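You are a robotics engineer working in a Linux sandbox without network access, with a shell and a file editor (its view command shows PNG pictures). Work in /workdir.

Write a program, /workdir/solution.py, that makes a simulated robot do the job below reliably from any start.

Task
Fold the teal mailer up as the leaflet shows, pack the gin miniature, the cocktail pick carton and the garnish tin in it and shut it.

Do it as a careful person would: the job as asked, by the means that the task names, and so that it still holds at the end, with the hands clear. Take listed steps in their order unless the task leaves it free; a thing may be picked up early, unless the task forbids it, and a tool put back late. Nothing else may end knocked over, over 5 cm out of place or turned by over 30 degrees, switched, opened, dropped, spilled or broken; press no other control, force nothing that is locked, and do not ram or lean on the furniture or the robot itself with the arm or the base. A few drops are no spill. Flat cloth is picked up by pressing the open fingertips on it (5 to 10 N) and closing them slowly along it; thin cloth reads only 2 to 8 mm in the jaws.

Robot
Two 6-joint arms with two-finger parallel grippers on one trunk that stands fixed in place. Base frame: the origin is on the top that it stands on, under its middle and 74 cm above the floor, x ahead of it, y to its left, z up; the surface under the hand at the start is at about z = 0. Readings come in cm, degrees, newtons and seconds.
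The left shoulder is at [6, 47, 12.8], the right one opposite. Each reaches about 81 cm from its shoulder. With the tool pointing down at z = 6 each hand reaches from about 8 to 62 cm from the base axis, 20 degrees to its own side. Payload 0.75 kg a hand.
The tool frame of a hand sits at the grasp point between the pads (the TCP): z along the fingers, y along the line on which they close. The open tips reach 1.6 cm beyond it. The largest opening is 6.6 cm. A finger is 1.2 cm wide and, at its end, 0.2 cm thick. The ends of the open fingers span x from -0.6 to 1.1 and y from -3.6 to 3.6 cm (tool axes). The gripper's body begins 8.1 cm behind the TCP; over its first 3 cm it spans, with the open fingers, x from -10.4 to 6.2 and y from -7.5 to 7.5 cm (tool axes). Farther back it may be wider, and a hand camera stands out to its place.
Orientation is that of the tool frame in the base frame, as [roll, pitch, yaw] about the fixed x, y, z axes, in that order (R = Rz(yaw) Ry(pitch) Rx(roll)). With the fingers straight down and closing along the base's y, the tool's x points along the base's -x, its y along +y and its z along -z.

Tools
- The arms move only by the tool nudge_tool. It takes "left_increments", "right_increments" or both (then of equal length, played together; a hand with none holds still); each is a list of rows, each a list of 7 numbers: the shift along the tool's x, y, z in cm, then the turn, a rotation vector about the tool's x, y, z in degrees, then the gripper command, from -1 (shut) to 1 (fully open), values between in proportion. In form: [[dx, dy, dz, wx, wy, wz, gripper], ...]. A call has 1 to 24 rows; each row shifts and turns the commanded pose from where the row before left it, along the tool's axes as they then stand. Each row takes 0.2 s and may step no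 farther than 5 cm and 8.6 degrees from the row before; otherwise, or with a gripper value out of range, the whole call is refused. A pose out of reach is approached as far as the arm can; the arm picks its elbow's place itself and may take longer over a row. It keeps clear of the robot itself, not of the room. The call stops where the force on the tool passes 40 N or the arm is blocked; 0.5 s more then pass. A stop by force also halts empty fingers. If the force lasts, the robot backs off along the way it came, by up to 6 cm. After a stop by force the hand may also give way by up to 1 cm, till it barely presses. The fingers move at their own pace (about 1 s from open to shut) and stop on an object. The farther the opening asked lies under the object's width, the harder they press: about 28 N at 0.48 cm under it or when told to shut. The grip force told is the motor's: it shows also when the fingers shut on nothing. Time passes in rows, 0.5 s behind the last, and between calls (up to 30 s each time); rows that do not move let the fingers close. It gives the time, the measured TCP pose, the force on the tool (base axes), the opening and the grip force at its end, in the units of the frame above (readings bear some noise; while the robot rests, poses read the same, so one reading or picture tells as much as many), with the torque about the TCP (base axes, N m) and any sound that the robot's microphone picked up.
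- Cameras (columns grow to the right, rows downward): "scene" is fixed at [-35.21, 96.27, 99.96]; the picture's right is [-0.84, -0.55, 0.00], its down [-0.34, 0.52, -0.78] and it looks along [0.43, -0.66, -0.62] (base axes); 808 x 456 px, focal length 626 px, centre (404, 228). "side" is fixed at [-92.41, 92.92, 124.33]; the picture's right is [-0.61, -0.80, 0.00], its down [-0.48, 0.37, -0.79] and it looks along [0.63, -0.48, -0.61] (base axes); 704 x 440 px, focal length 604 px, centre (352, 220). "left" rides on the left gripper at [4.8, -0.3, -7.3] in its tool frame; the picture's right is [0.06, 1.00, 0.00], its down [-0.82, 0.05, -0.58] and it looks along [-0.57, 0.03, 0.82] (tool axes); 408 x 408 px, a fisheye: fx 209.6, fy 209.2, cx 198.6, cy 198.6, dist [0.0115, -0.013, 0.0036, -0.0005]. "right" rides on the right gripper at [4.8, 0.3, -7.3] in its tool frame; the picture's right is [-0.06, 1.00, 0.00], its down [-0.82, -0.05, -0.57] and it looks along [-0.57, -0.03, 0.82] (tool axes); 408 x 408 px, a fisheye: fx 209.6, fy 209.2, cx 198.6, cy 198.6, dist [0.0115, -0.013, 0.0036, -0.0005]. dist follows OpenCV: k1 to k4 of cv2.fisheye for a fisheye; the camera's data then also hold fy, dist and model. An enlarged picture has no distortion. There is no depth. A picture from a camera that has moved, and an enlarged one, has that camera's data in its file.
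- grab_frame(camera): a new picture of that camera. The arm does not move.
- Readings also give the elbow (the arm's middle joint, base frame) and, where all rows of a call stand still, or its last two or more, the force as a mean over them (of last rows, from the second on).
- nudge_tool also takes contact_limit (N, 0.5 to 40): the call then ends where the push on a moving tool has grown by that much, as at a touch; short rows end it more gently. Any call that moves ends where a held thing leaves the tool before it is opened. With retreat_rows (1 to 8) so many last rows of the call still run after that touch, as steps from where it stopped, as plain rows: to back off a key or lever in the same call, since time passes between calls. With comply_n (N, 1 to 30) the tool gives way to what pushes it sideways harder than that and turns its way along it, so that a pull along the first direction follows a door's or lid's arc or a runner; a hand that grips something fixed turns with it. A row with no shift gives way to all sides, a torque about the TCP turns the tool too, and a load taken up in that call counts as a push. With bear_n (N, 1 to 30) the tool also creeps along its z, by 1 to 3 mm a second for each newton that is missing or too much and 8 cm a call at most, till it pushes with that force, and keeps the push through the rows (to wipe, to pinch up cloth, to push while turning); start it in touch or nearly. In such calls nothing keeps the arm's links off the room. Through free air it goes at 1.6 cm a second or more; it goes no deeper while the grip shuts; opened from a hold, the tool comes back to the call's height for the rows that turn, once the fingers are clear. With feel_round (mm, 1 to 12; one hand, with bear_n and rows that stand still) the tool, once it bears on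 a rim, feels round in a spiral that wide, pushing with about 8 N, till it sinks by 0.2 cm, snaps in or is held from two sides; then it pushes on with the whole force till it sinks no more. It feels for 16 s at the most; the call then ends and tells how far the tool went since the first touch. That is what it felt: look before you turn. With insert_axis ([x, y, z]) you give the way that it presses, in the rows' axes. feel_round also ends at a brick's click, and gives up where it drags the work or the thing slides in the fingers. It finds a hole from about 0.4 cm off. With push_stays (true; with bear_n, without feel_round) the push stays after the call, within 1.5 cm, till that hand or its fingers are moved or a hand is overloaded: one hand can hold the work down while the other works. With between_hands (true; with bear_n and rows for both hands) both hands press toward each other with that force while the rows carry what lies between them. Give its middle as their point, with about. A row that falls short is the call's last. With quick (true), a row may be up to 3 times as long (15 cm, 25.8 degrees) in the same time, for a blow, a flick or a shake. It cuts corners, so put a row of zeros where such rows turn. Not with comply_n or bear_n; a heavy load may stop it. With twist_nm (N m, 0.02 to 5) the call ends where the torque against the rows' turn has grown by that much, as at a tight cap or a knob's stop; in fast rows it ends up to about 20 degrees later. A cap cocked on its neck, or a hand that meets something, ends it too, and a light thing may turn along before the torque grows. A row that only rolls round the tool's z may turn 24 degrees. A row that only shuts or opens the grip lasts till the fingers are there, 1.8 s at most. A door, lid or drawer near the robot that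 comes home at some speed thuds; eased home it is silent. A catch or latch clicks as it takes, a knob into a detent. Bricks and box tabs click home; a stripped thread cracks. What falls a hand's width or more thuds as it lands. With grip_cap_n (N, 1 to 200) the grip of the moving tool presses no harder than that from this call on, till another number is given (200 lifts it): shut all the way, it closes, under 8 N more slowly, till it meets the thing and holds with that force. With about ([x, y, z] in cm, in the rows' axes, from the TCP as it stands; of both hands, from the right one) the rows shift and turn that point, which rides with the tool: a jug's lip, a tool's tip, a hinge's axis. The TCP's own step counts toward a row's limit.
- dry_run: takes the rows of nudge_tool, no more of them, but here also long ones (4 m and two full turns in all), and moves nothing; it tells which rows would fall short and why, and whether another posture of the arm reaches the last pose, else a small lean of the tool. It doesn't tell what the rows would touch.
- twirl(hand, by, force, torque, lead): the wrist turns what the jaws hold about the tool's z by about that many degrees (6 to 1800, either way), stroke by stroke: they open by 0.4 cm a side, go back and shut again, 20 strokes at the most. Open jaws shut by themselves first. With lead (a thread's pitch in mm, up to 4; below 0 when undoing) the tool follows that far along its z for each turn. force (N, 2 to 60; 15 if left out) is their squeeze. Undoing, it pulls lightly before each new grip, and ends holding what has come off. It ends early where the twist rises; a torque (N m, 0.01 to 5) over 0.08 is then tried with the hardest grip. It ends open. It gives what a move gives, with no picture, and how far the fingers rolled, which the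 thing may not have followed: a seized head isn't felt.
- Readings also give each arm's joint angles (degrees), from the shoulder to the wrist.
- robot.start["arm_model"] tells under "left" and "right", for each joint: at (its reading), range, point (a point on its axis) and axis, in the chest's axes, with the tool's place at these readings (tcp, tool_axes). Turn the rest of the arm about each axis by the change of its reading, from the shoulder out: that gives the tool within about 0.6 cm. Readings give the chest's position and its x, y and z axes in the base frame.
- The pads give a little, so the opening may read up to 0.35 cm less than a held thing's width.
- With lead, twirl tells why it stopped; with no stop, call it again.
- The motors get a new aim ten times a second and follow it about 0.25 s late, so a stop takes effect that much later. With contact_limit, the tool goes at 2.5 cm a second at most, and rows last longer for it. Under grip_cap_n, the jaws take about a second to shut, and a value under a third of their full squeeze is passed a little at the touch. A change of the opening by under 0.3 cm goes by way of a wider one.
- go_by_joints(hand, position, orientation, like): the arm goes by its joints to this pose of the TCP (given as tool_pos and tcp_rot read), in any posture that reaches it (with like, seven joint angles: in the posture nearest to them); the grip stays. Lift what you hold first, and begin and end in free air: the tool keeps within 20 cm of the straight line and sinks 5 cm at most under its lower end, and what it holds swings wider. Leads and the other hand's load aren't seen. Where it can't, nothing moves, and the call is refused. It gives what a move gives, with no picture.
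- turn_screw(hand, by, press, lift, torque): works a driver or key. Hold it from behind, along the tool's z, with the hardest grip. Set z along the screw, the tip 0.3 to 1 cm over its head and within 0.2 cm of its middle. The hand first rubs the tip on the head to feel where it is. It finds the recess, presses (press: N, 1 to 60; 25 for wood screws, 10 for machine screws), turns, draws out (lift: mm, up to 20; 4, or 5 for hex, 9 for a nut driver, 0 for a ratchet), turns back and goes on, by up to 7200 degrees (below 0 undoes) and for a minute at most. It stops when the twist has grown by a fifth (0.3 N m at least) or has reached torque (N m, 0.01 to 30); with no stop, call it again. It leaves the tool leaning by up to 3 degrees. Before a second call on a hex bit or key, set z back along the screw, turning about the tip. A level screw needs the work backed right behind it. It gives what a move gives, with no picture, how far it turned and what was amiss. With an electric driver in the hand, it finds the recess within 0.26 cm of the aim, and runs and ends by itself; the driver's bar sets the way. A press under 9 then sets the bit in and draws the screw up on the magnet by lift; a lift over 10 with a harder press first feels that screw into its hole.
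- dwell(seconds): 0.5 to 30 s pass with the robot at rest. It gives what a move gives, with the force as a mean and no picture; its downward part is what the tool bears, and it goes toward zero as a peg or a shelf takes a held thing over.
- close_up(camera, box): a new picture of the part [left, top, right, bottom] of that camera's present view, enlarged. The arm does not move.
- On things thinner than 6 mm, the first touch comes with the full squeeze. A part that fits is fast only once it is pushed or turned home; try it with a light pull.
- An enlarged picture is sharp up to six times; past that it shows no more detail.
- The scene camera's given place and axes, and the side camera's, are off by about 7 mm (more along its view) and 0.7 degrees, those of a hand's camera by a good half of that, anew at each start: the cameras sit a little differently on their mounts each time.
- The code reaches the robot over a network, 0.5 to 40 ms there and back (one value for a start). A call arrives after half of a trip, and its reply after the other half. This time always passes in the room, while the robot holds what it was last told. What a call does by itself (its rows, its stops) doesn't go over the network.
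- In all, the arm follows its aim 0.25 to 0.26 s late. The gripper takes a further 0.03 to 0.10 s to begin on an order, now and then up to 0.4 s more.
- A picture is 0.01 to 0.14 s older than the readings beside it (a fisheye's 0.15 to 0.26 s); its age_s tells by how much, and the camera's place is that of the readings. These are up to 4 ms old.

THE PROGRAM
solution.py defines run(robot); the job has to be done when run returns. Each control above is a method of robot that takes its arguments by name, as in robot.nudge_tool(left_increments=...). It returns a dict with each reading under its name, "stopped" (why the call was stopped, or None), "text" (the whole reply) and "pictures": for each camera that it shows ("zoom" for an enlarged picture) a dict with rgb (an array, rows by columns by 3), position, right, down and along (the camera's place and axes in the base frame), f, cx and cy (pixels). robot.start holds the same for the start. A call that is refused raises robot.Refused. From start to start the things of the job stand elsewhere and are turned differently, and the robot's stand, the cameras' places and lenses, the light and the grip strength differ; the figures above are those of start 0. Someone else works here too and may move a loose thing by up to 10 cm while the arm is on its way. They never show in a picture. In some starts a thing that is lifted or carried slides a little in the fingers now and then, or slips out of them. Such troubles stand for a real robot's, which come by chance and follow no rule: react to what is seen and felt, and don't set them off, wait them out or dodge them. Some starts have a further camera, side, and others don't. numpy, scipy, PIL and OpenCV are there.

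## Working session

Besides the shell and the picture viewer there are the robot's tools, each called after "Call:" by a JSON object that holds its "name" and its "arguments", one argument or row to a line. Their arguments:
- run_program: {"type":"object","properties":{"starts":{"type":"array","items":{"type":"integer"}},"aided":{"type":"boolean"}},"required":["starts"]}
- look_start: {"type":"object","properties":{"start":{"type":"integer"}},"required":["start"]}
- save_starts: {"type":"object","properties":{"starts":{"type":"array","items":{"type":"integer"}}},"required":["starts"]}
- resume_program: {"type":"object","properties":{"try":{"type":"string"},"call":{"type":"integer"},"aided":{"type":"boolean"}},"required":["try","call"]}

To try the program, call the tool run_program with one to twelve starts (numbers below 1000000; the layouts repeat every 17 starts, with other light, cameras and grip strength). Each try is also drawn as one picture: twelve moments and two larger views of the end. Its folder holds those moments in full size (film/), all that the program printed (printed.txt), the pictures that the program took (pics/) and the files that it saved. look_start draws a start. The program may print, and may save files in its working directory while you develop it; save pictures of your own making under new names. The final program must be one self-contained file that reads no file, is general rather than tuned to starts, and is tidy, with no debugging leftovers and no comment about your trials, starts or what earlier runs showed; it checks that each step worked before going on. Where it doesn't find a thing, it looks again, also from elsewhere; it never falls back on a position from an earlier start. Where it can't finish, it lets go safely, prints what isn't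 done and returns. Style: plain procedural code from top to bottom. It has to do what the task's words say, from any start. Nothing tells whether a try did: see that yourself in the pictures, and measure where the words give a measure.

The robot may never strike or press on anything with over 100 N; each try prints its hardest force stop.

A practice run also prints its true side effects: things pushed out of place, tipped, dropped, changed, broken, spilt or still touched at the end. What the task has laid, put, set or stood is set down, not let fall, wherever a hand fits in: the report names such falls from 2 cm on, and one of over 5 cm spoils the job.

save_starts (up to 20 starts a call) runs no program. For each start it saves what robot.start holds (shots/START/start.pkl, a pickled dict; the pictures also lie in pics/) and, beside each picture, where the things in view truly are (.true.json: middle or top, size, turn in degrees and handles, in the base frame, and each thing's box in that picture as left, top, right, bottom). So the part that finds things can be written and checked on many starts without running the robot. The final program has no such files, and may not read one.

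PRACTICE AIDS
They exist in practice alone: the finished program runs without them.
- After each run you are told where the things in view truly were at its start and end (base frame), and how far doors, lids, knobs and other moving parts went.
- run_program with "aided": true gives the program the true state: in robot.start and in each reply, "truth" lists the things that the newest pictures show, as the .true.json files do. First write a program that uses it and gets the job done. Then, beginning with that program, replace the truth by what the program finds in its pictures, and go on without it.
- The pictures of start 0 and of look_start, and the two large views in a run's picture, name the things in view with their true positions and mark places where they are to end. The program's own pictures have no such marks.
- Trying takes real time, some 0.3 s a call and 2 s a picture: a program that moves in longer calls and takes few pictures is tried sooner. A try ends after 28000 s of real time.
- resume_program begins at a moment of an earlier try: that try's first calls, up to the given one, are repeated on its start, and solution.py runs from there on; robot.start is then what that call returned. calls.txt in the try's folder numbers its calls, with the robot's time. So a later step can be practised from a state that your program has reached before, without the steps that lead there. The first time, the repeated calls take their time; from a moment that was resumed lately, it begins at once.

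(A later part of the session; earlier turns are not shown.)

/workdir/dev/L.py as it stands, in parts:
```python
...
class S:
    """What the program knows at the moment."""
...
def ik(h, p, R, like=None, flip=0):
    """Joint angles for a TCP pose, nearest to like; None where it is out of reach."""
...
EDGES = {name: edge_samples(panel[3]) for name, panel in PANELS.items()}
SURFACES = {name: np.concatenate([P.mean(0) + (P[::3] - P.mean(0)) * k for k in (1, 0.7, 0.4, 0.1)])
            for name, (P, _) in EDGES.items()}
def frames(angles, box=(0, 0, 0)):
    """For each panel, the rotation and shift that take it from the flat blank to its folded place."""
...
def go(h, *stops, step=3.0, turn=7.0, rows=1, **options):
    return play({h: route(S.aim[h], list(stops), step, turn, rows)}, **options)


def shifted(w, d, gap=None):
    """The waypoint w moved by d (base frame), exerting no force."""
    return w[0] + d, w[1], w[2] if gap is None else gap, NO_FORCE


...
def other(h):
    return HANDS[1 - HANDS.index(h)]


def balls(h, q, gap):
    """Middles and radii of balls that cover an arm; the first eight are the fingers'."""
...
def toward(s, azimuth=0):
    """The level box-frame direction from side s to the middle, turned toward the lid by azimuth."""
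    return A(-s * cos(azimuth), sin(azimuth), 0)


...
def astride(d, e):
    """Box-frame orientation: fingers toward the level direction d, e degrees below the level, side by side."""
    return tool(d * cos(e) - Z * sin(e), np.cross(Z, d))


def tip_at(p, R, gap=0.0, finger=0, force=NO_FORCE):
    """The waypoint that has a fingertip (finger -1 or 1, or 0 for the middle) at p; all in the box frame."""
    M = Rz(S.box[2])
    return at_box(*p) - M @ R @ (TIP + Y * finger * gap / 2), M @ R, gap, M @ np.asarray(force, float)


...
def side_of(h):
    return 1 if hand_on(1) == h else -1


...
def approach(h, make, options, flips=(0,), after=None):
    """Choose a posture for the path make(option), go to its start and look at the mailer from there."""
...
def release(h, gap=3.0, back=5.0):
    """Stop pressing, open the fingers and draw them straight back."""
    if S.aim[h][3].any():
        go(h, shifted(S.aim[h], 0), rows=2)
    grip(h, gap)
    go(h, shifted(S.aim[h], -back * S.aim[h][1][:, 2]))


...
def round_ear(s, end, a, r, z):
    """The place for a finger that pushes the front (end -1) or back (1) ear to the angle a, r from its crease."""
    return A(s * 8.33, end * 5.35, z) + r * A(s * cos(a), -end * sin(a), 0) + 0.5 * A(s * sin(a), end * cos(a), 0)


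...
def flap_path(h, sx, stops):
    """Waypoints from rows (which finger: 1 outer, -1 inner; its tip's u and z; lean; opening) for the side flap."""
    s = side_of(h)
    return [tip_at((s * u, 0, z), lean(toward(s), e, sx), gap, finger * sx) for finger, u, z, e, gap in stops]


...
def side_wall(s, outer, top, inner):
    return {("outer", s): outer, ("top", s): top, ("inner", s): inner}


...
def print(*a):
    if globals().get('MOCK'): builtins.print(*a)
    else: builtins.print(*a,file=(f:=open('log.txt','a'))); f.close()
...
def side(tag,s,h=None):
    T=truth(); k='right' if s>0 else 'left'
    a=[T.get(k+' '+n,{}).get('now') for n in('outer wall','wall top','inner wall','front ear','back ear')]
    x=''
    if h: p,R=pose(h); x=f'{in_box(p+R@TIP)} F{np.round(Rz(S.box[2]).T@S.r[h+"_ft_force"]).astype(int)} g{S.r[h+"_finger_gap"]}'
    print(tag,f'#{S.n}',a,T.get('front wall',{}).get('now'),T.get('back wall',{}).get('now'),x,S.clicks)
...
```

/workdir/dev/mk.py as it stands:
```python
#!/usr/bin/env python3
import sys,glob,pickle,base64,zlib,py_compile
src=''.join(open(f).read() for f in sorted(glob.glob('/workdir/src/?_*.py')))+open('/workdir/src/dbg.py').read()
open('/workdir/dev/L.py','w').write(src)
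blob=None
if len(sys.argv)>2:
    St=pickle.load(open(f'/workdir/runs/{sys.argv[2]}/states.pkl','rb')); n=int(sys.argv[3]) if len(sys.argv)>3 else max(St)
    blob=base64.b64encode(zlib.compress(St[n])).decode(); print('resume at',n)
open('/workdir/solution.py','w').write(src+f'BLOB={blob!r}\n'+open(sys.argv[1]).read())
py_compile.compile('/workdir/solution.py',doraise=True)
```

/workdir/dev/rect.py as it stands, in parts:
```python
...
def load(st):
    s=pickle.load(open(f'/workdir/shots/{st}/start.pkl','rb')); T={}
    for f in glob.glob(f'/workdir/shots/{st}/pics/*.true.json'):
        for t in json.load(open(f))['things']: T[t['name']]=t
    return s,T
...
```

```bash
cd /workdir; for s in 3 9; do echo == $s; grep -v "shapes\|  search" runs/060_start$s/log.txt | cut -c1-210 | sed -n 1,75p; done
```

```text
== 3
edge 37.25 46.054 [25.92  6.95 97.88] ['scene', 'side']
found gin 0.81 [  4.  -26.5 202. ] [4.6, -26.3, 1.0]
found coc 1.0 [13.2  31.05 84.  ] [12.7, 31.3, 0.9]
found gar 1.0 [27.1 34.7  0. ] [26.5, 34.9, 0.9]
lifter left [28.75  3.15 90.  ] []
STEP the front wall left 44
slid [28.56  3.46 91.  ]  M[28.5, 4.0, 0.1]y92t0
check ok #75 t=106 F=17 M[28.4, 3.8, 0.1]y92t0
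STEP the front wall left 75
over #85 t=124 |l [5.08 1.36 3.57] e[ 0.09 -0.37  0.85] F[ 0 -5 19] g6.5 |r [-5.94  2.67  0.33] e[-0.05  0.11 -0.11] F[-5  3 22] g0.0 F=149 lfe=-21 rfe=-21 M[28.4, 3.7, 0.1]y92t0
check ok #93 t=139 F=96 lfe=-43 rfe=-43 M[28.3, 3.7, 0.1]y92t0
STEP the back wall left 93
  gap 0.06
  FAILED 99 the front wall was missed ['fold_back:1274', 'take_front_wall:1220'] F=91 lfe=-43 rfe=-43 M[28.3, 3.6, 0.1]y92t0
check {'back': 0, 'lid': 0, ('back ear', 1): 0, ('back ear', -1): 0} #116 t=167 F=91 lfe=-43 rfe=-43 M[28.3, 3.6, 0.1]y92t0
STEP the back wall left 123
  gap 0.11
  wing [15.5, 9.7, 4.5] F=87 lfe=-43 lo=2 rfe=-43 M[31.8, 0.3, 3.7]y91t12
gripped #139 t=198 |l [ 9.23 17.08  6.21] e[ 0.07  0.08 -0.05] F[0 1 3] g0.3 |r [ 2.31 -5.35  7.6 ] e[-0.2   0.01  0.23] F[ 5 -4 -2] g0.1 F=91 lfe=-43 lo=1 rfe=-43 rw=7 M[31.9, 0.1, 4.1]y92t11
  gap 0.33
held #145 t=225 |l [9.98 1.39 7.2 ] e[ 0.08 -0.08 -0.48] F[7 3 9] g0.1 F=90 B=164 L=-89 lfe=-43 rfe=-43 rbe=-72 rw=1 M[26.5, 0.2, 0.1]y92t0
check ok #158 t=240 F=90 B=91 L=-45 lfe=-43 lbe=-40 rfe=-43 rbe=-40 rw=5 M[25.6, 0.8, 0.1]y91t0
STEP a back ear left 158
  gap 0.08
check ok #178 t=276 F=91 B=84 L=-50 lfe=-43 lbe=-40 lt=1 rfe=-43 rbe=99 rw=-7 M[25.8, 0.9, 0.1]y90t0
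STEP a front ear left 178
check ok #192 t=304 F=91 B=84 L=-50 lfe=-43 lbe=-40 lt=1 rfe=96 rbe=99 rw=-7 M[25.7, 0.8, 0.1]y91t0
STEP a back ear right 192
  gap 0.11
check ok #217 t=345 F=90 B=83 L=-56 lfe=-43 lbe=97 lw=-24 rfe=96 rbe=99 M[25.5, 1.1, 0.1]y91t0
STEP a front ear right 217
check ok #231 t=372 F=90 B=83 L=-55 lfe=97 lbe=97 lw=-24 rfe=96 rbe=99 M[25.4, 1.1, 0.1]y91t0
STEP an outer side wall right 231
over #242 t=389 F=90 B=83 lfe=97 lbe=97 lo=91 lt=71 li=12 rfe=96 rbe=99 ro=1 rt=1 M[25.7, 0.2, 0.1]y91t0
check ok #249 t=398 F=90 B=83 lfe=97 lt=38 li=1 lw=-24 rfe=96 rbe=99 ro=1 rt=1 ri=1 M[25.6, 0.3, 0.1]y91t0
STEP an inner side wall right 249
rolled #254 [89.8, 72.5, 107.7, 89.5, 89.5] 89.8 83.4 [-8.07 -0.07  0.89] F[13 -4  0] g0.6 0
check {('outer', -1): 46, ('top', -1): 50, ('inner', -1): 62} #261 t=418 F=90 B=82 lfe=90 lt=46 li=56 lw=-24 rfe=96 rbe=99 ro=1 rt=1 ri=1 M[25.6, 0.2, 0.1]y91t0
STEP an inner side wall right 271
  gap 0.09
rolled #285 [14.5, 126.0, 55.5, 97.8, 94.2] 89.7 79.9 [-8.14  0.52  0.74] F[8 1 3] g0.09 0
check {('outer', -1): 46, ('top', -1): 50, ('inner', -1): 62} #292 t=462 F=90 B=80 lfe=108 lbe=96 li=51 lw=-24 rfe=96 rbe=99 rt=1 ri=1 M[26.2, 0.0, 0.1]y93t0
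STEP an inner side wall right 302
  gap 0.11
rolled #314 [0.0, 99.5, 83.3, 89.7, 89.3] 90.2 79.7 [-7.97  0.07  1.01] F[ 9 -1  0] g0.08 0
check {('outer', -1): 46, ('top', -1): 50, ('inner', -1): 62} #321 t=505 F=90 B=80 lfe=94 lbe=93 li=29 lw=-24 rfe=96 rbe=99 rt=1 ri=1 M[26.4, -0.1, 0.1]y92t0
STEP an inner side wall right 331
  gap 0.07
rolled #344 [-0.0, 100.5, 75.9, 89.8, 91.5] 89.5 79.8 [-8.14 -0.07  0.86] F[10 -5  0] g0.07 0
check {('outer', -1): 46, ('top', -1): 50, ('inner', -1): 62} #351 t=548 F=90 B=80 lfe=95 lbe=96 li=30 lw=-24 rfe=96 rbe=99 rt=1 ri=1 M[26.5, 0.0, 0.1]y92t0
Traceback (most recent call last):
  File "solution.py", line 1959, in run
    main()
    ~~~~^^
  File "solution.py", line 2012, in main
    fold_tray(clear_the_way())
    ~~~~~~~~~^^^^^^^^^^^^^^^^^
  File "solution.py", line 1879, in fold_tray
    persist("an inner side wall", roll_inner_wall, h, rolled)
    ~~~~~~~^^^^^^^^^^^^^^^^^^^^^^^^^^^^^^^^^^^^^^^^^^^^^^^^^^
  File "solution.py", line 1857, in persist
    raise GiveUp(what + " could not be folded")
<run_path>.GiveUp: an inner side wall could not be folded

== 9
edge 37.75 59.43338 [ 23.67  -0.27 117.22] ['scene', 'side']
found gin 0.83 [ 19.4  -26.   283.04] [18.9, -25.9, 1.0]
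found coc 1.0 [ 2.2  19.85 40.  ] [1.8, 19.8, 0.9]
found gar 1.0 [16.7 33.5  0. ] [16.2, 33.3, 0.9]
lifter right [29.25 -3.85 90.  ] ['gin miniature', 'cocktail pick carton']
  gin 0.81 [ 19.5 -26.  286. ] [18.9, -25.9, 1.0]
  gin 0.8 [ 19.45 -25.9  285.52] [18.9, -25.9, 1.0]
  gin 0.83 [ 15.95 -30.15 315.52] [15.2, -30.0, 1.0]
  coc 1.0 [ 2.16 19.8  39.52] [1.8, 19.8, 0.9]
  coc 0.88 [ 2.26 19.7  40.  ] [1.8, 19.8, 0.9]
  coc 1.0 [ 2.   22.05  9.52] [1.5, 22.1, 0.9]
STEP the front wall right 80
  STOP 84 row 8 (left hand): the force on the tool passed its limit at 40 N (the rea
  FAILED 84 a hand met something in its way ['lift_front_edge:1151', 'place_blank:1137', 'slide_mailer:1100', 'play:608']  M[24.7, -1.8, 0.1]y110t0
check {'front': 0} #97 t=129  M[24.8, -1.7, 0.1]y110t0
STEP the front wall right 103
  STOP 107 row 6 (left hand): the force on the tool passed its limit at 40 N (the rea
  FAILED 107 a hand met something in its way ['lift_front_edge:1151', 'place_blank:1137', 'slide_mailer:1100', 'play:608']  M[25.2, -2.2, 0.1]y108t0
check {'front': 0} #120 t=163  M[24.8, -2.1, 0.1]y109t0
STEP the front wall right 126
slid [28.41 -3.65 94.31]  M[27.6, -3.9, 0.1]y94t0
slid [28.86 -3.92 91.05]  M[28.3, -4.1, 0.1]y91t0
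check ok #163 t=231 F=23 M[28.2, -4.1, 0.1]y91t0
STEP the front wall right 163
over #174 t=250 |l [5.88 2.59 0.49] e[-0.05  0.07  0.05] F[-3  0 18] g0.0 |r [-5.08  1.39  3.54] e[-0.1  -0.34  0.83] F[ 1 -6 20] g6.5 F=149 lfe=-18 rfe=-18 M[28.2, -4.1, 0.1]y90t0
check ok #182 t=266 F=96 lfe=-42 rfe=-42 M[28.1, -4.0, 0.1]y90t0
STEP the back wall right 182
  gap 0.07
  wing [15.3, -10.0, 4.3] F=86 lfe=-42 rfe=-42 ro=2 M[31.4, -0.2, 3.6]y90t11
gripped #199 t=285 |l [-2.43 -5.45  7.62] e[ 0.08 -0.09  0.25] F[-4 -4 -3] g0.1 |r [-9.12 16.75  6.24] e[ 0.04 -0.23 -0.03] F[ 1 -1  4] g0.1 F=90 lfe=-42 lw=15 rfe=-42 ro=1 M[31.4, -0.1, 4.1]y90t11
  gap 0.07
held #208 t=315 |r [-10.14   1.34   7.05] e[-0.24 -0.12 -0.62] F[ 6 -3 13] g0.1 F=92 B=167 L=-92 lfe=-42 lbe=-81 lw=-4 rfe=-42 M[25.5, -0.6, 0.1]y92t0
check ok #221 t=331 F=90 B=94 L=-46 lfe=-42 lbe=-46 lw=3 rfe=-42 rbe=-46 M[24.9, -0.6, 0.1]y90t0
STEP a back ear right 221
  gap 0.09
check ok #242 t=367 F=90 B=86 L=-51 lfe=-43 lbe=98 lw=-4 rfe=-42 rbe=-46 M[25.2, -0.5, 0.1]y91t0
STEP a front ear right 242
check ok #256 t=394 F=90 B=86 L=-51 lfe=96 lbe=98 lw=-4 rfe=-42 rbe=-46 M[25.1, -0.5, 0.1]y90t0
STEP a back ear left 256
  gap 0.11
  STOP 271 row 5 (left hand): the force on the tool passed its limit at 46 N (the rea
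  FAILED 271 a hand met something in its way ['fold_back_ear:1347', 'play:608'] F=92 B=82 lfe=96 lbe=98 rbe=-39 rw=-8 M[25.2, -1.8, 0.1]y97t0
check {('back ear', 1): -45} #285 t=432 F=91 B=82 L=-58 T=2 lw=-4 rfe=-42 rbe=-45 rw=-5 M[25.0, -1.0, 0.1]y92t0
STEP a back ear left 292
  gap 0.1
check ok #315 t=479 F=91 B=85 L=-57 lfe=96 lbe=98 rfe=-43 rbe=98 rw=-18 M[25.3, -0.2, 0.1]y90t0
STEP a front ear left 315
check ok #329 t=506 F=91 B=85 L=-57 lfe=96 lbe=98 rfe=96 rbe=98 rw=-18 M[25.2, -0.2, 0.1]y90t0
STEP an outer side wall left 329
over #338 t=521 F=90 B=85 L=-57 lfe=96 lbe=98 lo=1 rfe=96 rbe=98 ro=91 rt=76 ri=11 M[25.0, 0.0, 0.1]y90t0
check ok #345 t=530 F=90 B=85 lfe=95 lbe=98 lo=1 lt=1 li=1 rfe=96 rt=41 ri=1 rw=-18 M[25.1, 0.0, 0.1]y90t0
STEP an inner side wall left 345
rolled #350 [90.4, 71.9, 108.4, 89.9, 89.9] 90.1 85.5 [ 8.88 -0.41  1.25] F[ 4 -3  6] g0.53 0
check {('outer', 1): 46, ('top', 1): 50, ('inner', 1): 62} #357 t=549 F=90 B=85 lfe=95 lbe=98 lo=1 lt=1 li=1 rfe=89 rt=49 ri=56 rw=-18 M[25.2, -0.2, 0.1]y91t0
STEP an inner side wall left 367
  gap 0.08
  STOP 381 row 4 (left hand): the force on the tool passed its limit at 40 N (the rea
  FAILED 381 a hand met something in its way ['roll_inner_wall:1397', 'go:622', 'play:608'] F=91 B=89 lfe=95 lbe=98 rfe=110 rbe=149 ro=77 rt=83 ri=25 rw=-18 M[24.9, -0.4, 0.1]y91t0
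check {('outer', 1): 46, ('top', 1): 50, ('inner', 1): 62} #395 t=603 F=90 B=90 L=-55 T=2 lw=-4 rfe=96 rbe=98 ro=51 rt=50 ri=37 rw=-18 M[24.9, -0.4, 0.1]y91t0
STEP an inner side wall left 402
  gap 0.08
  STOP 415 row 4 (left hand): the force on the tool passed its limit at 40 N (the rea
  FAILED 415 a hand met something in its way ['roll_inner_wall:1397', 'go:622', 'play:608'] F=90 B=91 lfe=95 lbe=98 rfe=147 rbe=112 ro=76 rt=77 ri=32 rw=-18 M[24.7, -0.6, 0.1]y93t0
check {('outer', 1): 46, ('top', 1): 50, ('inner', 1): 62} #429 t=650 F=90 B=91 L=-54 T=2 lw=-4 rfe=96 rbe=98 ro=51 rt=50 ri=42 rw=-18 M[24.7, -0.6, 0.1]y93t0
STEP an inner side wall left 436
  gap 0.09
  STOP 452 row 4 (left hand): the force on the tool passed its limit at 40 N (the rea
  FAILED 452 a hand met something in its way ['roll_inner_wall:1397', 'go:622', 'play:608'] F=90 B=90 lfe=95 lbe=98 rfe=157 rbe=151 ro=70 rt=111 ri=-7 rw=-18 M[25.4, -0.6, 0.1]y90t0
check {('outer', 1): 46, ('top', 1): 50, ('inner', 1): 62} #466 t=700 F=90 B=88 L=-54 T=2 lw=-4 rfe=96 rbe=98 ro=51 rt=64 ri=7 rw=-18 M[25.4, -0.6, 0.1]y90t0
Traceback (most recent call last):
  File "solution.py", line 1959, in run
    main()
    ~~~~^^
  File "solution.py", line 2012, in main
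    fold_tray(clear_the_way())
```

```bash
cd /workdir; grep -H -E "^(rolled|pressed) #" runs/05[5-7]*/log.txt runs/060*/log.txt runs/04[0-9]*/log.txt 2>/dev/null| grep -v "t=" | cut -c6-150; echo; grep -n "6.4, \|8.4, " src_bak1/e_fold.py | head
```

```text
060_start12/log.txt:rolled #285 [90.1, 72.7, 107.6, 89.6, 89.6] 90.4 86.4 [ 8.68 -0.18  0.99] F[-2 -2  2] g0.52 0
060_start12/log.txt:pressed #331 [89.6, 74.6, 103.8, None, None] 89.5 86.4 [ 8.18 -0.03  5.66] F[-7 -2 26] g0.0 0
060_start12/log.txt:pressed #347 [89.5, 88.6, 90.7, None, None] 88.7 86.4 [8.12 0.02 5.58] F[ 0  1 10] g0.01 2
060_start12/log.txt:rolled #387 [90.1, 72.8, 107.5, 89.6, 89.6] 90.2 None [-8.56 -0.07  0.93] F[ 4 -1  0] g0.51 0
060_start12/log.txt:pressed #433 [89.5, 89.2, 90.1, None, None] 90.3 86.6 [-8.3  -0.03  5.39] F[ 7 -4  7] g0.01 2
060_start14/log.txt:rolled #250 [89.8, 78.5, 102.0, 89.5, 89.5] 90.1 86.9 [-8.34  0.05  0.83] F[ 8 -3  0] g0.52 0
060_start14/log.txt:pressed #287 [89.7, 88.2, 91.0, None, 89.5] 89.3 86.9 [-8.26 -0.04  5.66] F[ 2 -1  9] g0.01 2
060_start14/log.txt:rolled #324 [90.0, 72.3, 108.0, 89.5, 89.5] 90.0 None [8.38 0.01 0.88] F[-5 -3  1] g0.51 0
060_start14/log.txt:pressed #364 [89.5, 74.5, 103.9, None, None] 90.0 87.2 [ 8.26 -0.02  5.67] F[-1 -1 22] g0.01 0
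060_start14/log.txt:pressed #381 [89.5, 88.4, 90.9, None, None] 90.0 87.2 [8.15 0.02 5.62] F[-7 -3  6] g0.0 2
060_start15/log.txt:rolled #532 [90.4, 78.9, 101.4, 90.0, 90.1] 91.1 85.3 [-8.84 -0.38  1.11] F[ 0 -3  7] g0.59 0
060_start15/log.txt:pressed #575 [89.8, 88.1, 91.1, None, 89.8] 90.9 85.3 [-8.23  0.1   5.48] F[ 2 -1  7] g0.01 2
060_start15/log.txt:rolled #620 [89.6, 80.5, 100.0, 89.5, 89.5] 90.3 85.5 [ 8.11 -0.06  0.89] F[-11  -5   0] g0.53 0
060_start15/log.txt:pressed #663 [89.5, 88.3, 90.9, None, None] 90.3 85.5 [ 8.22 -0.04  5.44] F[-5 -4  1] g0.0 2
060_start3/log.txt:rolled #254 [89.8, 72.5, 107.7, 89.5, 89.5] 89.8 83.4 [-8.07 -0.07  0.89] F[13 -4  0] g0.6 0
060_start3/log.txt:rolled #285 [14.5, 126.0, 55.5, 97.8, 94.2] 89.7 79.9 [-8.14  0.52  0.74] F[8 1 3] g0.09 0
060_start3/log.txt:rolled #314 [0.0, 99.5, 83.3, 89.7, 89.3] 90.2 79.7 [-7.97  0.07  1.01] F[ 9 -1  0] g0.08 0
060_start3/log.txt:rolled #344 [-0.0, 100.5, 75.9, 89.8, 91.5] 89.5 79.8 [-8.14 -0.07  0.86] F[10 -5  0] g0.07 0
060_start9/log.txt:rolled #350 [90.4, 71.9, 108.4, 89.9, 89.9] 90.1 85.5 [ 8.88 -0.41  1.25] F[ 4 -3  6] g0.53 0

285:                                 (-1, 7.2, 8.4, e, 4.8), (-1, 5.2, 7.3, e, 5.0), (-1, 4.6, 5.9, 70, 5.1), (-1, 4.4, 4.6, 78, 5.0),
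286:                                 (-1, 4.6, 3.2, 85, 4.7), (-1, 5.1, 2.0, 90, 4.1), (-1, 5.8, 1.2, 90, 3.4), (-1, 6.4, 0.9, 90, 2.8),
287:                                 (-1, 7.2, 1.0, 90, 1.8), (-1, 7.9, 1.1, 90, 0.9), (-1, 8.4, 1.2, 90, 0), (-1, 8.4, 1.2, 90, 0)])
```

```bash
cd /workdir; grep -v "shapes\|  search" runs/060_start12/log.txt | cut -c1-190 | sed -n 8,110p
```

```text
  coc 0.99 [24.15 28.1   0.48] [24.4, 28.3, 0.9]
STEP the front wall right 61
  STOP 65 row 7 (left hand): the force on the tool passed its limit at 40 N (the rea
  FAILED 65 a hand met something in its way ['lift_front_edge:1151', 'place_blank:1137', 'slide_mailer:1100', 'play:608']  M[19.2, -3.7, 0.1]y106t0
check {'front': 0} #81 t=106  M[19.0, -3.7, 0.1]y106t0
STEP the front wall right 89
slid [21.04 -3.25 96.7 ]  M[21.7, -3.0, 0.1]y97t0
slid [22.57 -3.23 93.09]  M[23.2, -3.0, 0.1]y93t0
slid [22.85 -3.17 90.66]  M[23.5, -3.0, 0.1]y91t0
check ok #135 t=186 F=16 M[23.5, -2.9, 0.1]y91t0
STEP the front wall right 135
over #147 t=206 |l [5.92 2.68 0.51] e[-0.02 -0.03  0.07] F[ 1 -2 23] g0.0 |r [-4.99  1.41  3.39] e[-0.   -0.33  0.67] F[ 0 -4 17] g6.5 F=148 lfe=-16 rfe=-16 M[23.5, -2.9, 0.1]y91t0
check ok #155 t=221 F=94 lfe=-36 rfe=-36 M[23.5, -2.8, 0.1]y91t0
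STEP the back wall right 155
  gap 0.09
  wing [16.6, -9.2, 4.4] F=86 lfe=-36 rfe=-36 ro=2 M[32.6, 0.7, 3.6]y91t11
gripped #169 t=238 |l [-2.36 -5.51  7.53] e[ 0.14 -0.16  0.16] F[-5 -5 -2] g0.1 |r [-9.16 17.09  6.2 ] e[ 0.    0.08 -0.06] F[-2  0 -5] g0.4 F=91 lfe=-36 lw=5 rfe=-36 ro=1 M[32.7, 0.9, 4.0]y
  gap 0.43
held #178 t=268 |r [-10.1    1.03   7.37] e[-0.2  -0.4  -0.32] F[ 3 -3 22] g0.1 F=91 B=167 L=-93 lfe=-36 lbe=-70 lw=-4 rfe=-36 M[25.8, 0.3, 0.1]y92t0
check ok #191 t=284 F=90 B=94 L=-47 lfe=-36 lbe=-40 lw=2 rfe=-36 rbe=-46 M[25.0, 0.2, 0.1]y90t0
STEP a back ear right 191
  gap 0.08
check ok #211 t=319 F=90 B=86 L=-53 lfe=-36 lbe=98 lw=-11 rfe=-36 rbe=-46 M[25.2, 0.1, 0.1]y91t0
STEP a front ear right 211
check ok #225 t=346 F=90 B=86 L=-53 lfe=95 lbe=98 lw=-11 rfe=-36 rbe=-46 M[25.1, 0.1, 0.1]y91t0
STEP a back ear left 225
  gap 0.09
check ok #251 t=388 F=91 B=86 L=-53 lfe=95 lbe=98 rfe=-36 rbe=98 rw=-9 M[25.4, -0.4, 0.1]y89t0
STEP a front ear left 251
check ok #265 t=414 F=90 B=86 L=-53 lfe=95 lbe=98 rfe=96 rbe=98 rw=-9 M[25.2, -0.4, 0.1]y90t0
STEP an outer side wall left 265
over #273 t=428 F=90 B=86 L=-53 lfe=95 lbe=98 lo=1 rfe=96 rbe=98 ro=91 rt=72 ri=12 M[25.0, -0.1, 0.1]y89t0
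check ok #280 t=437 F=90 B=86 lfe=95 lbe=98 lo=1 lt=1 li=1 rfe=96 rt=39 ri=2 rw=-9 M[25.0, -0.1, 0.1]y89t0
STEP an inner side wall left 280
rolled #285 [90.1, 72.7, 107.6, 89.6, 89.6] 90.4 86.4 [ 8.68 -0.18  0.99] F[-2 -2  2] g0.52 0
check ok #292 t=456 F=90 B=86 lfe=95 lbe=98 lo=1 lt=1 li=1 rfe=90 rt=73 ri=105 rw=-9 M[25.0, -0.2, 0.1]y89t0
STEP a side wall's tabs left 292
why None 0 0 ([-67.0, 24.0, 81.0, 4.0, 83.0, 23.0], 'post 13.2 arm -0.5(13, 13) table 16.8 card 10.1(9)')
  FAILED 292 the left arm finds no posture for the next move ['click_tabs:1426', 'approach:1124', 'choose:1978', 'choose:702'] F=90 B=86 lfe=95 lbe=98 lo=1 lt=1 li=1 rfe=90 rt=73 ri=105 rw=-
check ok #310 t=479 F=90 B=86 L=-53 lfe=95 lbe=98 lw=-11 ro=90 rt=73 ri=105 rw=-9 M[25.0, 0.0, 0.1]y89t0
STEP a side wall's tabs left 319
pressed #331 [89.6, 74.6, 103.8, None, None] 89.5 86.4 [ 8.18 -0.03  5.66] F[-7 -2 26] g0.0 0
   347 heard: click, click
pressed #347 [89.5, 88.6, 90.7, None, None] 88.7 86.4 [8.12 0.02 5.58] F[ 0  1 10] g0.01 2
check ok #354 t=530 F=89 B=86 L=-53 lfe=95 lbe=98 lw=-11 ro=90 rt=89 ri=91 rw=-9 M[25.1, 0.3, 0.1]y89t0
STEP an outer side wall right 354
  gap 0.08
over #375 t=561 F=90 B=86 lfe=95 lbe=98 lo=90 lt=70 li=13 rfe=90 ro=90 rt=88 ri=91 M[24.9, 0.3, 0.1]y89t0
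check ok #382 t=569 F=90 B=86 lfe=95 lbe=98 li=1 lw=-11 rfe=90 rbe=89 ro=90 rt=88 ri=91 M[24.8, 0.4, 0.1]y90t0
STEP an inner side wall right 382
rolled #387 [90.1, 72.8, 107.5, 89.6, 89.6] 90.2 None [-8.56 -0.07  0.93] F[ 4 -1  0] g0.51 0
check ok #394 t=588 F=90 B=87 lfe=90 lt=79 li=100 lw=-11 rfe=90 rbe=89 ro=90 rt=88 ri=91 M[24.8, 0.4, 0.1]y90t0
STEP a side wall's tabs right 394
why None 0 0 ([67.0, 24.0, 81.0, -3.0, 84.0, -21.0], 'post 13.2 arm -1.1(13, 13) table 16.8 card 10.1(8)')
  FAILED 394 the right arm finds no posture for the next move ['click_tabs:1426', 'approach:1124', 'choose:1978', 'choose:702'] F=90 B=87 lfe=90 lt=79 li=100 lw=-11 rfe=90 rbe=89 ro=90 rt=88
check ok #412 t=612 F=90 B=87 L=-53 lo=90 lt=79 li=100 lw=-11 rt=88 ri=91 rw=-9 M[24.9, 0.3, 0.1]y90t0
STEP a side wall's tabs right 421
   433 heard: click, click
pressed #433 [89.5, 89.2, 90.1, None, None] 90.3 86.6 [-8.3  -0.03  5.39] F[ 7 -4  7] g0.01 2
check ok #440 t=644 F=90 B=87 L=-53 lo=90 lt=89 li=90 lw=-11 rt=88 ri=91 rw=-9 M[24.9, 0.2, 0.1]y89t0
  gin 0.8 [  3.6 -31.  386. ] [4.1, -30.8, 1.0]
drawn out #450 t=663 |r [-24.61  21.95   6.98] e[-0.    0.03 -0.27] F[ 0  0 -5] g0.0 B=87 L=-53 lw=-11 rw=-9 M[24.9, 0.2, 0.1]y89t0
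  gin 0.79 [  2.35 -25.35  30.08] [3.0, -25.3, 1.0]
  gin 0.76 [  2.45 -25.35  29.04] [3.0, -25.3, 1.0]
  slip [-0.19 -0.07 -0.52] 0.48
packed gin 0.59 [-2.55  0.3   0.  ] [0.2, 2.2]
  coc 0.99 [24.1  28.14  0.  ] [24.4, 28.3, 0.9]
  coc 0.97 [24.15 28.05  0.  ] [24.4, 28.3, 0.9]
  slip [-0.07  0.15  2.52] 0.94
packed coc 0.99 [2.91 0.15 0.  ] [0.2, 1.9]
  gar 0.88 [ 7.5 32.1  0. ] [7.9, 32.2, 0.9]
drawn out #507 t=730 |l [25.68 14.9   6.98] e[-0.02  0.01 -0.07] F[ 0 -1 -4] g0.0 B=87 L=-52 lw=-11 rw=-8 M[26.1, -0.5, 0.1]y97t0
  gar 0.72 [10.05 25.8   0.  ] [10.4, 26.0, 0.9]
  gar 0.81 [10.1  25.69  0.  ] [10.4, 26.0, 0.9]
  slip [-0.06  0.07  8.  ] 0.86
packed gar 0.87 [2.68 0.12 0.  ] [1.9, 3.7]
PACKED #535 t=759 lw=-11 rw=-8 M[26.1, -0.5, 0.1]y97t0
STEP the lid's wings left 539
  gap 0.12
  gap 0.13
pinched #564 t=807 B=87 L=-5 lw=-6 rw=166 M[25.2, 0.8, 0.1]y90t0
wing #566 t=812 |l [13.87  5.87 11.94] e[-0.13  0.2   0.13] F[-6 -4 -2] g4.6 B=87 L=-5 lw=-6 rw=94 M[25.2, 0.8, 0.1]y90t0
  gap 0.11
pinched #572 t=825 B=87 L=-6 lw=159 rw=94 M[25.3, 1.1, 0.1]y91t0
wing #574 t=829 |r [-13.84   5.83  11.78] e[ 0.16  0.16 -0.03] F[ 6 -3 -3] g4.5 B=87 L=-6 lw=90 rw=94 M[25.3, 1.0, 0.1]y91t0
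check ok #584 t=839 B=87 L=-22 lw=90 rw=94 M[25.3, 1.2, 0.1]y89t0
STEP the tuck flap left 584
  gap 0.15
  gap 0.1
rolled #604 t=866 |l [ 2.21  8.9  14.87] e[-0.23 -1.11  1.43] F[ -5 -11  18] g0.1 B=83 L=-22 T=113 lw=90 rw=95 M[24.9, 1.1, 0.1]y90t0
forward #606 t=872 |l [ 2.59  0.07 15.24] e[ 0.07  0.27 -0.28] F[6 7 3] g0.1 B=84 L=27 T=68 lw=90 rw=94 M[25.0, 1.2, 0.1]y90t0
check ok #618 t=888 L=6 T=64 lw=90 rw=94 M[25.2, 1.0, 0.1]y89t0
STEP the lid right 618
leaning #625 t=904 |l [-0.65 -0.69 12.69] e[ 0.1  -0.1  -0.09] F[-9 -3  0] g5.7 B=84 L=41 T=68 lw=90 rw=94 M[25.4, 1.0, 0.1]y89t0
stop #630 t=916 |r [0.38 6.33 3.61] e[ 0.12  0.04 -0.08] F[-7  3  3] g0.0 B=84 L=38 T=71 lw=90 rw=94 M[25.5, 1.1, 0.1]y88t0
[42. 72.] #631 t=918 B=84 L=44 T=76 lw=90 rw=94 M[25.6, 1.1, 0.1]y88t0
[44 85] #632 t=919 B=84 L=46 T=87 lw=90 rw=94 M[25.6, 1.1, 0.1]y88t0
[ 46 100] #633 t=920 B=84 L=48 T=101 lw=90 rw=94 M[25.6, 1.1, 0.1]y88t0
[ 50 114] #634 t=920 B=84 L=51 T=113 lw=90 rw=94 M[25.6, 1.1, 0.1]y88t0
[ 58 113] #637 t=922 B=84 L=58 T=115 lw=90 rw=94 M[25.6, 1.1, 0.1]y88t0
[ 64 112] #638 t=923 B=84 L=66 T=116 lw=90 rw=94 M[25.6, 1.1, 0.1]y88t0
[ 71 109] #639 t=925 B=84 L=72 T=109 lw=90 rw=94 M[25.6, 1.1, 0.1]y88t0
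[ 77 104] #640 t=925 B=84 L=77 T=104 lw=90 rw=94 M[25.6, 1.1, 0.1]y88t0
```

```bash
cd /workdir; cat > dev/x1.py <<'EOF'
def main():
    h='right' if S.n<300 else 'left'
    S.holder=other(h)
    s=side_of(h)
    def path(posture):
        e, sx = posture
        return flap_path(h, sx, [(-1, 16, 12, e, 4.6), (-1, 16, 7.8, e, 4.6), (-1, 12, 7.8, e, 4.6), (-1, 9.5, 8.3, e, 4.6),
                                 (-1, 7.2, 8.4, e, 4.8), (-1, 5.2, 7.3, e, 5.0), (-1, 4.6, 5.9, 70, 5.1), (-1, 4.4, 4.6, 78, 5.0),
                                 (-1, 4.6, 3.2, 85, 4.7), (-1, 5.1, 2.0, 90, 4.1), (-1, 5.8, 1.4, 90, 3.4), (-1, 6.4, 1.3, 90, 2.8),
                                 (-1, 7.2, 1.3, 90, 1.8), (-1, 7.9, 1.3, 90, 0.9), (-1, 8.4, 1.3, 90, 0), (-1, 8.4, 1.3, 90, 0)])
    posture = approach(h, path, [(e, sx) for e in (62, 68) for sx in (s, -s)], after=side_wall(s, 90, 90, 90))
    stops = path(posture)
    for part in (stops[:8], stops[8:]):
        go(h, *part, rows=2)
    side('rolled',s,h)
    w=S.aim[h]
    for f in (8,14,20,26):
        go(h,(w[0]-Z*0.15,w[1],0,-f*Z),rows=2); side(f'full {f}',s,h)
        if S.clicks>=2: break
    for cap in (14,9,5):
        if S.clicks>=2: break
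        go(h,(w[0]-Z*0.15,w[1],0,-22*Z),rows=3,grip_cap_n=cap); side(f'cap {cap}',s,h); print(S.r[h+'_grasp_force'])
    go(h,shifted(S.aim[h],0),rows=2,grip_cap_n=200)
    release(h, 2.5); side('out',s,h)
EOF
python3 dev/mk.py dev/x1.py 060_start3 249
```

```text
resume at 249
```

Call:
{"name": "resume_program", "arguments": {
  "try": "060_start3",
  "call": 249,
  "aided": true
}}

```text
start 3: the program ran to its end; ended at 421 s after 15 calls; force stops 0; side effects: kit box front is still touched; picture: runs/061_start3/film.png
truly, at the start (base frame, cm): teal mailer middle [25.8, 7.5, 0.1], turned 99.0 degrees; gin miniature middle [4.6, -26.3, 1.0], turned 116.0 degrees; teal mailer inside top [25.4, 7.5, 0.2], turned 99.0 degrees; cocktail pick carton middle [12.7, 31.3, 0.9], turned -95.0 degrees; garnish tin middle [26.5, 34.9, 0.9], turned -164.0 degrees; teal mailer left outer wall middle [27.5, -3.7, 0.1], turned to -0.0 degrees (shut 90.0, open 0.0); teal mailer left front ear middle [35.2, -1.8, 0.1], turned to -0.0 degrees (shut 90.0, open 0.0); teal mailer left wall top middle [27.9, -6.6, 0.1], turned to 0.0 degrees (shut 90.0, open 0.0); teal mailer front wall middle [33.7, 8.7, 0.1], turned to 0.0 degrees (shut 90.0, open 0.0); teal mailer left inner wall middle [28.3, -9.4, 0.1], turned to 0.0 degrees (shut 90.0, open 0.0); teal mailer left back ear middle [19.6, -4.2, 0.1], turned to 0.0 degrees (shut 90.0, open 0.0); teal mailer back wall middle [17.8, 6.3, 0.1], turned to -0.0 degrees (shut 90.0, open 0.0); teal mailer left lid wing middle [11.3, -4.5, 0.1], turned to 0.0 degrees (shut 90.0, open 0.0); teal mailer right front ear middle [32.0, 19.3, 0.1], turned to -0.0 degrees (shut 90.0, open 0.0); teal mailer right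 outer wall middle [24.1, 18.7, 0.1], turned to -0.0 degrees (shut 90.0, open 0.0); teal mailer lid middle [10.0, 5.1, 0.1], turned to -0.0 degrees (shut 90.0, open 0.0)
truly, at the end (base frame, cm): teal mailer middle [25.4, -0.1, 0.1], turned 92.0 degrees; gin miniature middle [4.6, -26.3, 1.0], turned 116.0 degrees; teal mailer inside top [25.0, -0.1, 0.2], turned 92.0 degrees; cocktail pick carton middle [12.7, 31.3, 0.9], turned -95.0 degrees; garnish tin middle [26.5, 34.9, 0.9], turned -164.0 degrees; teal mailer left wall top middle [25.7, -8.5, 5.6], turned to 79.1 degrees (shut 90.0, open 0.0); teal mailer right front ear middle [28.1, 8.1, 2.7], turned to 96.0 degrees (shut 90.0, open 0.0); teal mailer left inner wall middle [25.7, -8.2, 3.0], turned to 100.1 degrees (shut 90.0, open 0.0); teal mailer left outer wall middle [25.7, -8.7, 2.8], turned to 89.6 degrees (shut 90.0, open 0.0); teal mailer front wall middle [30.7, 0.1, 2.8], turned to 89.4 degrees (shut 90.0, open 0.0); teal mailer left front ear middle [28.7, -8.3, 2.7], turned to 89.5 degrees (shut 90.0, open 0.0); teal mailer left back ear middle [22.4, -8.6, 2.9], turned to 89.4 degrees (shut 90.0, open 0.0); teal mailer right outer wall middle [24.9, 11.2, 0.2], turned to 0.8 degrees (shut 90.0, open 0.0); teal mailer right back ear middle [21.7, 7.8, 2.9], turned to 98.8 degrees (shut 90.0, open 0.0); teal mailer right wall top middle [24.8, 14.1, 0.2], turned to 1.2 degrees (shut 90.0, open 0.0); teal mailer left lid wing middle [14.7, -10.1, 7.5], turned to -23.7 degrees (shut 90.0, open 0.0)
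truly, parts that move: teal mailer left outer wall turns from 90 (shut) to 0 (open) degrees: -0 at the start, -0 to 90.6 on the way, 89.6 at the end; teal mailer left front ear turns from 90 (shut) to 0 (open) degrees: -0 at the start, -77.9 to 171.6 on the way, 89.5 at the end; teal mailer left wall top turns from 90 (shut) to 0 (open) degrees: 0 at the start, -0.1 to 82.2 on the way, 79.1 at the end; teal mailer front wall turns from 90 (shut) to 0 (open) degrees: 0 at the start, 0 to 163.4 on the way, 89.4 at the end; teal mailer left inner wall turns from 90 (shut) to 0 (open) degrees: 0 at the start, 0 to 106.3 on the way, 100.1 at the end; teal mailer left back ear turns from 90 (shut) to 0 (open) degrees: 0 at the start, -40.4 to 165.4 on the way, 89.4 at the end; teal mailer back wall turns from 90 (shut) to 0 (open) degrees: -0 at the start, -0.1 to 164.3 on the way, 83.5 at the end; teal mailer left lid wing turns from 90 (shut) to 0 (open) degrees: 0 at the start, -23.8 to 0.6 on the way, -23.7 at the end
```

```bash
cd /workdir; cat runs/061_start3/log.txt; python3 dev/mk.py dev/x1.py 060_start9 345
```

```text
rolled #254 [89.7, 74.1, 106.2, 89.5, 89.5] 89.9 83.5 [-7.91 -0.06  1.27] F[15 -6  0] g0.51 0
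full 8 #255 [89.7, 74.1, 106.3, 89.5, 89.5] 89.9 83.5 [-7.93 -0.02  1.21] F[13 -4 15] g0.51 0
full 14 #256 [89.7, 74.2, 106.2, 89.5, 89.5] 89.9 83.5 [-8.01  0.01  1.22] F[17 -6  7] g0.51 0
full 20 #257 [89.7, 74.2, 106.2, 89.5, 89.5] 89.9 83.5 [-8.02  0.01  1.21] F[18 -6 12] g0.51 0
full 26 #258 [89.7, 74.4, 106.0, 89.5, 89.5] 89.9 83.5 [-8.03  0.02  1.2 ] F[22 -9 17] g0.51 0
cap 14 #259 [89.7, 76.2, 104.2, 89.5, 89.5] 89.9 83.5 [-8.05  0.05  1.2 ] F[14 -4 10] g0.56 0
14.4
cap 9 #260 [89.6, 79.5, 100.9, 89.5, 89.4] 89.8 83.5 [-8.2   0.31  0.38] F[17 -3 11] g0.64 0
10.0
cap 5 #261 [89.6, 80.6, 99.8, 89.5, 89.4] 89.7 83.5 [-8.23  0.31  0.34] F[15 -4  3] g0.64 0
7.0
out #264 [89.6, 79.1, 100.1, 89.5, 89.4] 89.4 None [-8.62 -0.06  6.26] F[-2  1 -4] g2.53 0
resume at 345
```

Call:
{"name": "resume_program", "arguments": {
  "try": "060_start9",
  "call": 345,
  "aided": true
}}

```text
start 9: the program ran to its end; ended at 550 s after 13 calls; force stops 3, the hardest at 46 N; side effects: kit box front is still touched; picture: runs/062_start9/film.png
truly, at the start (base frame, cm): teal mailer middle [23.1, -0.4, 0.1], turned 117.0 degrees; gin miniature middle [18.9, -25.9, 1.0], turned -165.0 degrees; teal mailer inside top [22.7, -0.6, 0.2], turned 117.0 degrees; cocktail pick carton middle [1.8, 19.8, 0.9], turned 39.0 degrees; garnish tin middle [16.2, 33.3, 0.9], turned 33.0 degrees; teal mailer front wall middle [30.2, 3.3, 0.1], turned to 0.0 degrees (shut 90.0, open 0.0); teal mailer left front ear middle [35.0, -6.3, 0.1], turned to -0.0 degrees (shut 90.0, open 0.0); teal mailer left outer wall middle [28.2, -10.5, 0.1], turned to -0.0 degrees (shut 90.0, open 0.0); teal mailer left wall top middle [29.5, -13.1, 0.1], turned to 0.0 degrees (shut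 90.0, open 0.0); teal mailer back wall middle [15.9, -4.0, 0.1], turned to -0.0 degrees (shut 90.0, open 0.0); teal mailer left back ear middle [20.9, -13.5, 0.1], turned to 0.0 degrees (shut 90.0, open 0.0); teal mailer left inner wall middle [30.8, -15.6, 0.1], turned to 0.0 degrees (shut 90.0, open 0.0); teal mailer right front ear middle [25.3, 12.7, 0.1], turned to -0.0 degrees (shut 90.0, open 0.0); teal mailer right outer wall middle [18.0, 9.7, 0.1], turned to -0.0 degrees (shut 90.0, open 0.0); teal mailer right wall top middle [16.6, 12.3, 0.1], turned to 0.0 degrees (shut 90.0, open 0.0); teal mailer right back ear middle [11.2, 5.6, 0.1], turned to 0.0 degrees (shut 90.0, open 0.0)
truly, at the end (base frame, cm): teal mailer middle [25.1, 0.0, 0.1], turned 90.0 degrees; gin miniature middle [15.2, -30.0, 1.0], turned -135.0 degrees; teal mailer inside top [24.7, 0.0, 0.2], turned 90.0 degrees; cocktail pick carton middle [1.5, 22.1, 0.9], turned 9.0 degrees; garnish tin middle [16.2, 33.3, 0.9], turned 33.0 degrees; teal mailer right wall top middle [25.0, 8.4, 5.5], turned to 89.7 degrees (shut 90.0, open 0.0); teal mailer right inner wall middle [25.0, 8.2, 2.9], turned to 90.7 degrees (shut 90.0, open 0.0); teal mailer right outer wall middle [25.0, 8.6, 2.8], turned to 89.5 degrees (shut 90.0, open 0.0); teal mailer left front ear middle [28.2, -8.1, 2.6], turned to 95.4 degrees (shut 90.0, open 0.0); teal mailer front wall middle [30.4, 0.1, 2.8], turned to 90.0 degrees (shut 90.0, open 0.0); teal mailer right front ear middle [28.1, 8.4, 2.6], turned to 89.5 degrees (shut 90.0, open 0.0); teal mailer right back ear middle [21.8, 8.4, 2.8], turned to 89.5 degrees (shut 90.0, open 0.0); teal mailer left back ear middle [21.9, -8.0, 2.8], turned to 98.1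 degrees (shut 90.0, open 0.0); teal mailer left outer wall middle [25.2, -11.3, 0.1], turned to 0.7 degrees (shut 90.0, open 0.0); teal mailer right lid wing middle [14.3, 9.6, 7.6], turned to -18.2 degrees (shut 90.0, open 0.0); teal mailer back wall middle [19.6, 0.0, 2.8], turned to 86.0 degrees (shut 90.0, open 0.0)
truly, parts that move: teal mailer front wall turns from 90 (shut) to 0 (open) degrees: 0 at the start, 0 to 163.1 on the way, 90 at the end; teal mailer left front ear turns from 90 (shut) to 0 (open) degrees: -0 at the start, -77.1 to 170.8 on the way, 95.4 at the end; teal mailer left outer wall turns from 90 (shut) to 0 (open) degrees: -0 at the start, -0 to 4.8 on the way, 0.7 at the end; teal mailer left wall top turns from 90 (shut) to 0 (open) degrees: 0 at the start, -0.2 to 2.1 on the way, 1.2 at the end; teal mailer back wall turns from 90 (shut) to 0 (open) degrees: -0 at the start, -0 to 167.1 on the way, 86 at the end; teal mailer left back ear turns from 90 (shut) to 0 (open) degrees: 0 at the start, -80.7 to 168.1 on the way, 98.1 at the end; teal mailer left inner wall turns from 90 (shut) to 0 (open) degrees: 0 at the start, 0 to 1.3 on the way, 1.2 at the end; teal mailer right front ear turns from 90 (shut) to 0 (open) degrees: -0 at the start, -77.1 to 172 on the way, 89.5 at the end
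```

```bash
cd /workdir; cat runs/062_start9/log.txt
```

```text
rolled #350 [89.8, 72.4, 107.8, 89.5, 89.5] 90.0 86.0 [ 8.33 -0.11  1.37] F[-8 -3  2] g0.53 0
full 8 #351 [89.8, 72.3, 108.0, 89.5, 89.5] 90.0 86.0 [ 8.32 -0.11  1.35] F[-1  0 23] g0.53 0
full 14 #352 [89.8, 72.5, 107.7, 89.5, 89.5] 90.0 86.0 [ 8.32 -0.11  1.35] F[-4 -3 26] g0.53 0
full 20 #353 [89.8, 73.3, 107.0, 89.5, 89.5] 90.0 86.0 [ 8.32 -0.11  1.34] F[-6 -5 32] g0.53 0
full 26 #354 [89.7, 75.8, 104.6, 89.5, 89.5] 90.0 86.0 [ 8.31 -0.08  1.31] F[-9 -6 36] g0.53 0
   355 heard: click, click
cap 14 #355 [89.5, 89.8, 90.7, 89.5, 89.4] 90.0 86.0 [ 8.35 -0.08  1.17] F[-1  1 21] g0.56 2
15.0
out #358 [89.5, 89.7, 90.7, 89.5, 89.5] 90.0 86.0 [8.57 0.01 5.75] F[ 1  0 -5] g2.51 2
```

```bash
cd /workdir; cat > dev/t1.py <<'EOF'
import sys; sys.path.insert(0,'/workdir/dev')
from L import *
import pickle
St=pickle.load(open('/workdir/runs/060_start9/states.pkl','rb'))
for k,v in pickle.loads(St[270]).items(): setattr(S,k,v)
print(S.angle,S.box)
h='left'; s=1
S.angle.update(back=86,lid=-54)
F=frames(S.angle,S.box)
def pts(n): 
    P=np.concatenate([EDGES[n][0],SURFACES[n]]); return P@F[n][0].T+F[n][1]
W=pts(('wing',1)); E=pts(('back ear',1))
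for e,az,z,gap,a,r in ((57,-5,1,5,-64,4.4),(57,-5,1,5,-45,3.9),(57,-5,1,5,-20,3.9),(57,10,1,5,-64,4.4),(57,10,2.5,5,-64,4.0),(57,20,2.5,5,-64,4),(50,-5,1,5,-64,4.4),(50,10,1,5,-64,4.4),(57,-5,1,6.6,-64,4.4),(65,25,2.8,5,-66,3.8),(57,35,2.8,5,-66,3.8),(50,35,2.8,5,-66,3.8)):
    R=astride(toward(s,az),e); w=tip_at(round_ear(s,1,a,r,z),R,gap,1 if R[1,1]>0 else -1)
    q=ik(h,*w[:2]); P,rr=balls(h,q,gap)
    d=cdist(P,W).min(1)-rr; de=cdist(P,E).min(1)-rr
    print(e,az,z,gap,a,r,q.round(),'wing',d.min().round(1),d.argmin(),'ear',de.min().round(1),de.argmin())
EOF
python3 dev/t1.py; ls runs/060_start9/pics | sed -n 1,400p | awk -F_ '$1>=266 && $1<=276' | head -20
```

```text
273_right.json
273_right.png
274_scene.json
274_scene.png
275_side.json
275_side.png
```

```bash
cd /workdir; python3 dev/t1.py 2>&1 | head; tail -5 dev/L.py; ls runs/060_start9/ runs/060_start9/film | head -40
```

```text
    x=''
    if h: p,R=pose(h); x=f'{in_box(p+R@TIP)} F{np.round(Rz(S.box[2]).T@S.r[h+"_ft_force"]).astype(int)} g{S.r[h+"_finger_gap"]}'
    print(tag,f'#{S.n}',a,T.get('front wall',{}).get('now'),T.get('back wall',{}).get('now'),x,S.clicks)
def why():
    import traceback,sys; print('  FAILED',S.n,sys.exc_info()[1],[f'{f.name}:{f.lineno}' for f in traceback.extract_tb(sys.exc_info()[2])][1:5],angles())
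runs/060_start9/:
calls.txt
data.pkl
film
film.png
log.pkl
log.txt
pics
printed.txt
solution.py
states.pkl

runs/060_start9/film:
00_0s.png
01_45s.png
02_73s.png
03_123s.png
04_163s.png
05_229s.png
06_296s.png
07_394s.png
08_505s.png
09_579s.png
10_650s.png
11_711s.png
```

```bash
cd /workdir; rm -f log.txt; sed -i 's/^import pickle$/import pickle; from builtins import print/' dev/t1.py; python3 dev/t1.py
```

```text
{'front': 90, ('front ear', 1): -43, ('front ear', -1): 96, 'back': 86, 'lid': -56, ('back ear', 1): -47, ('back ear', -1): 96} [25.2  -0.88 91.81]
57 -5 1 5 -64 4.4 [-69.   6. 133. -43.  12.  54.] wing -0.3 7 ear 0.3 5
57 -5 1 5 -45 3.9 [-66.   5. 134. -47.  13.  61.] wing 0.2 7 ear -0.9 5
57 -5 1 5 -20 3.9 [-63.   5. 135. -52.  14.  68.] wing 1.3 7 ear 0.6 5
57 10 1 5 -64 4.4 [-64.   9. 129. -53.  23.  81.] wing -0.3 7 ear -0.0 5
57 10 2.5 5 -64 4.0 [-63.   7. 128. -48.  25.  75.] wing -0.6 7 ear -0.0 5
57 20 2.5 5 -64 4 [-61.   9. 124. -48.  32.  86.] wing -0.3 7 ear -0.2 5
50 -5 1 5 -64 4.4 [ -67.    6.  138. -106.   10.  118.] wing 0.6 7 ear 0.3 5
50 10 1 5 -64 4.4 [-61.   9. 134. -81.  23. 110.] wing 0.5 7 ear -0.1 5
57 -5 1 6.6 -64 4.4 [-67.   6. 133. -44.  13.  57.] wing -0.3 7 ear 0.3 5
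65 25 2.8 5 -66 3.8 [-64.  11. 117. -31.  39.  71.] wing -0.7 6 ear 0.0 5
57 35 2.8 5 -66 3.8 [-59.  13. 117. -45.  43.  96.] wing -0.8 6 ear -0.4 5
50 35 2.8 5 -66 3.8 [-56.  14. 120. -57.  45. 109.] wing -0.4 6 ear -0.6 5
```

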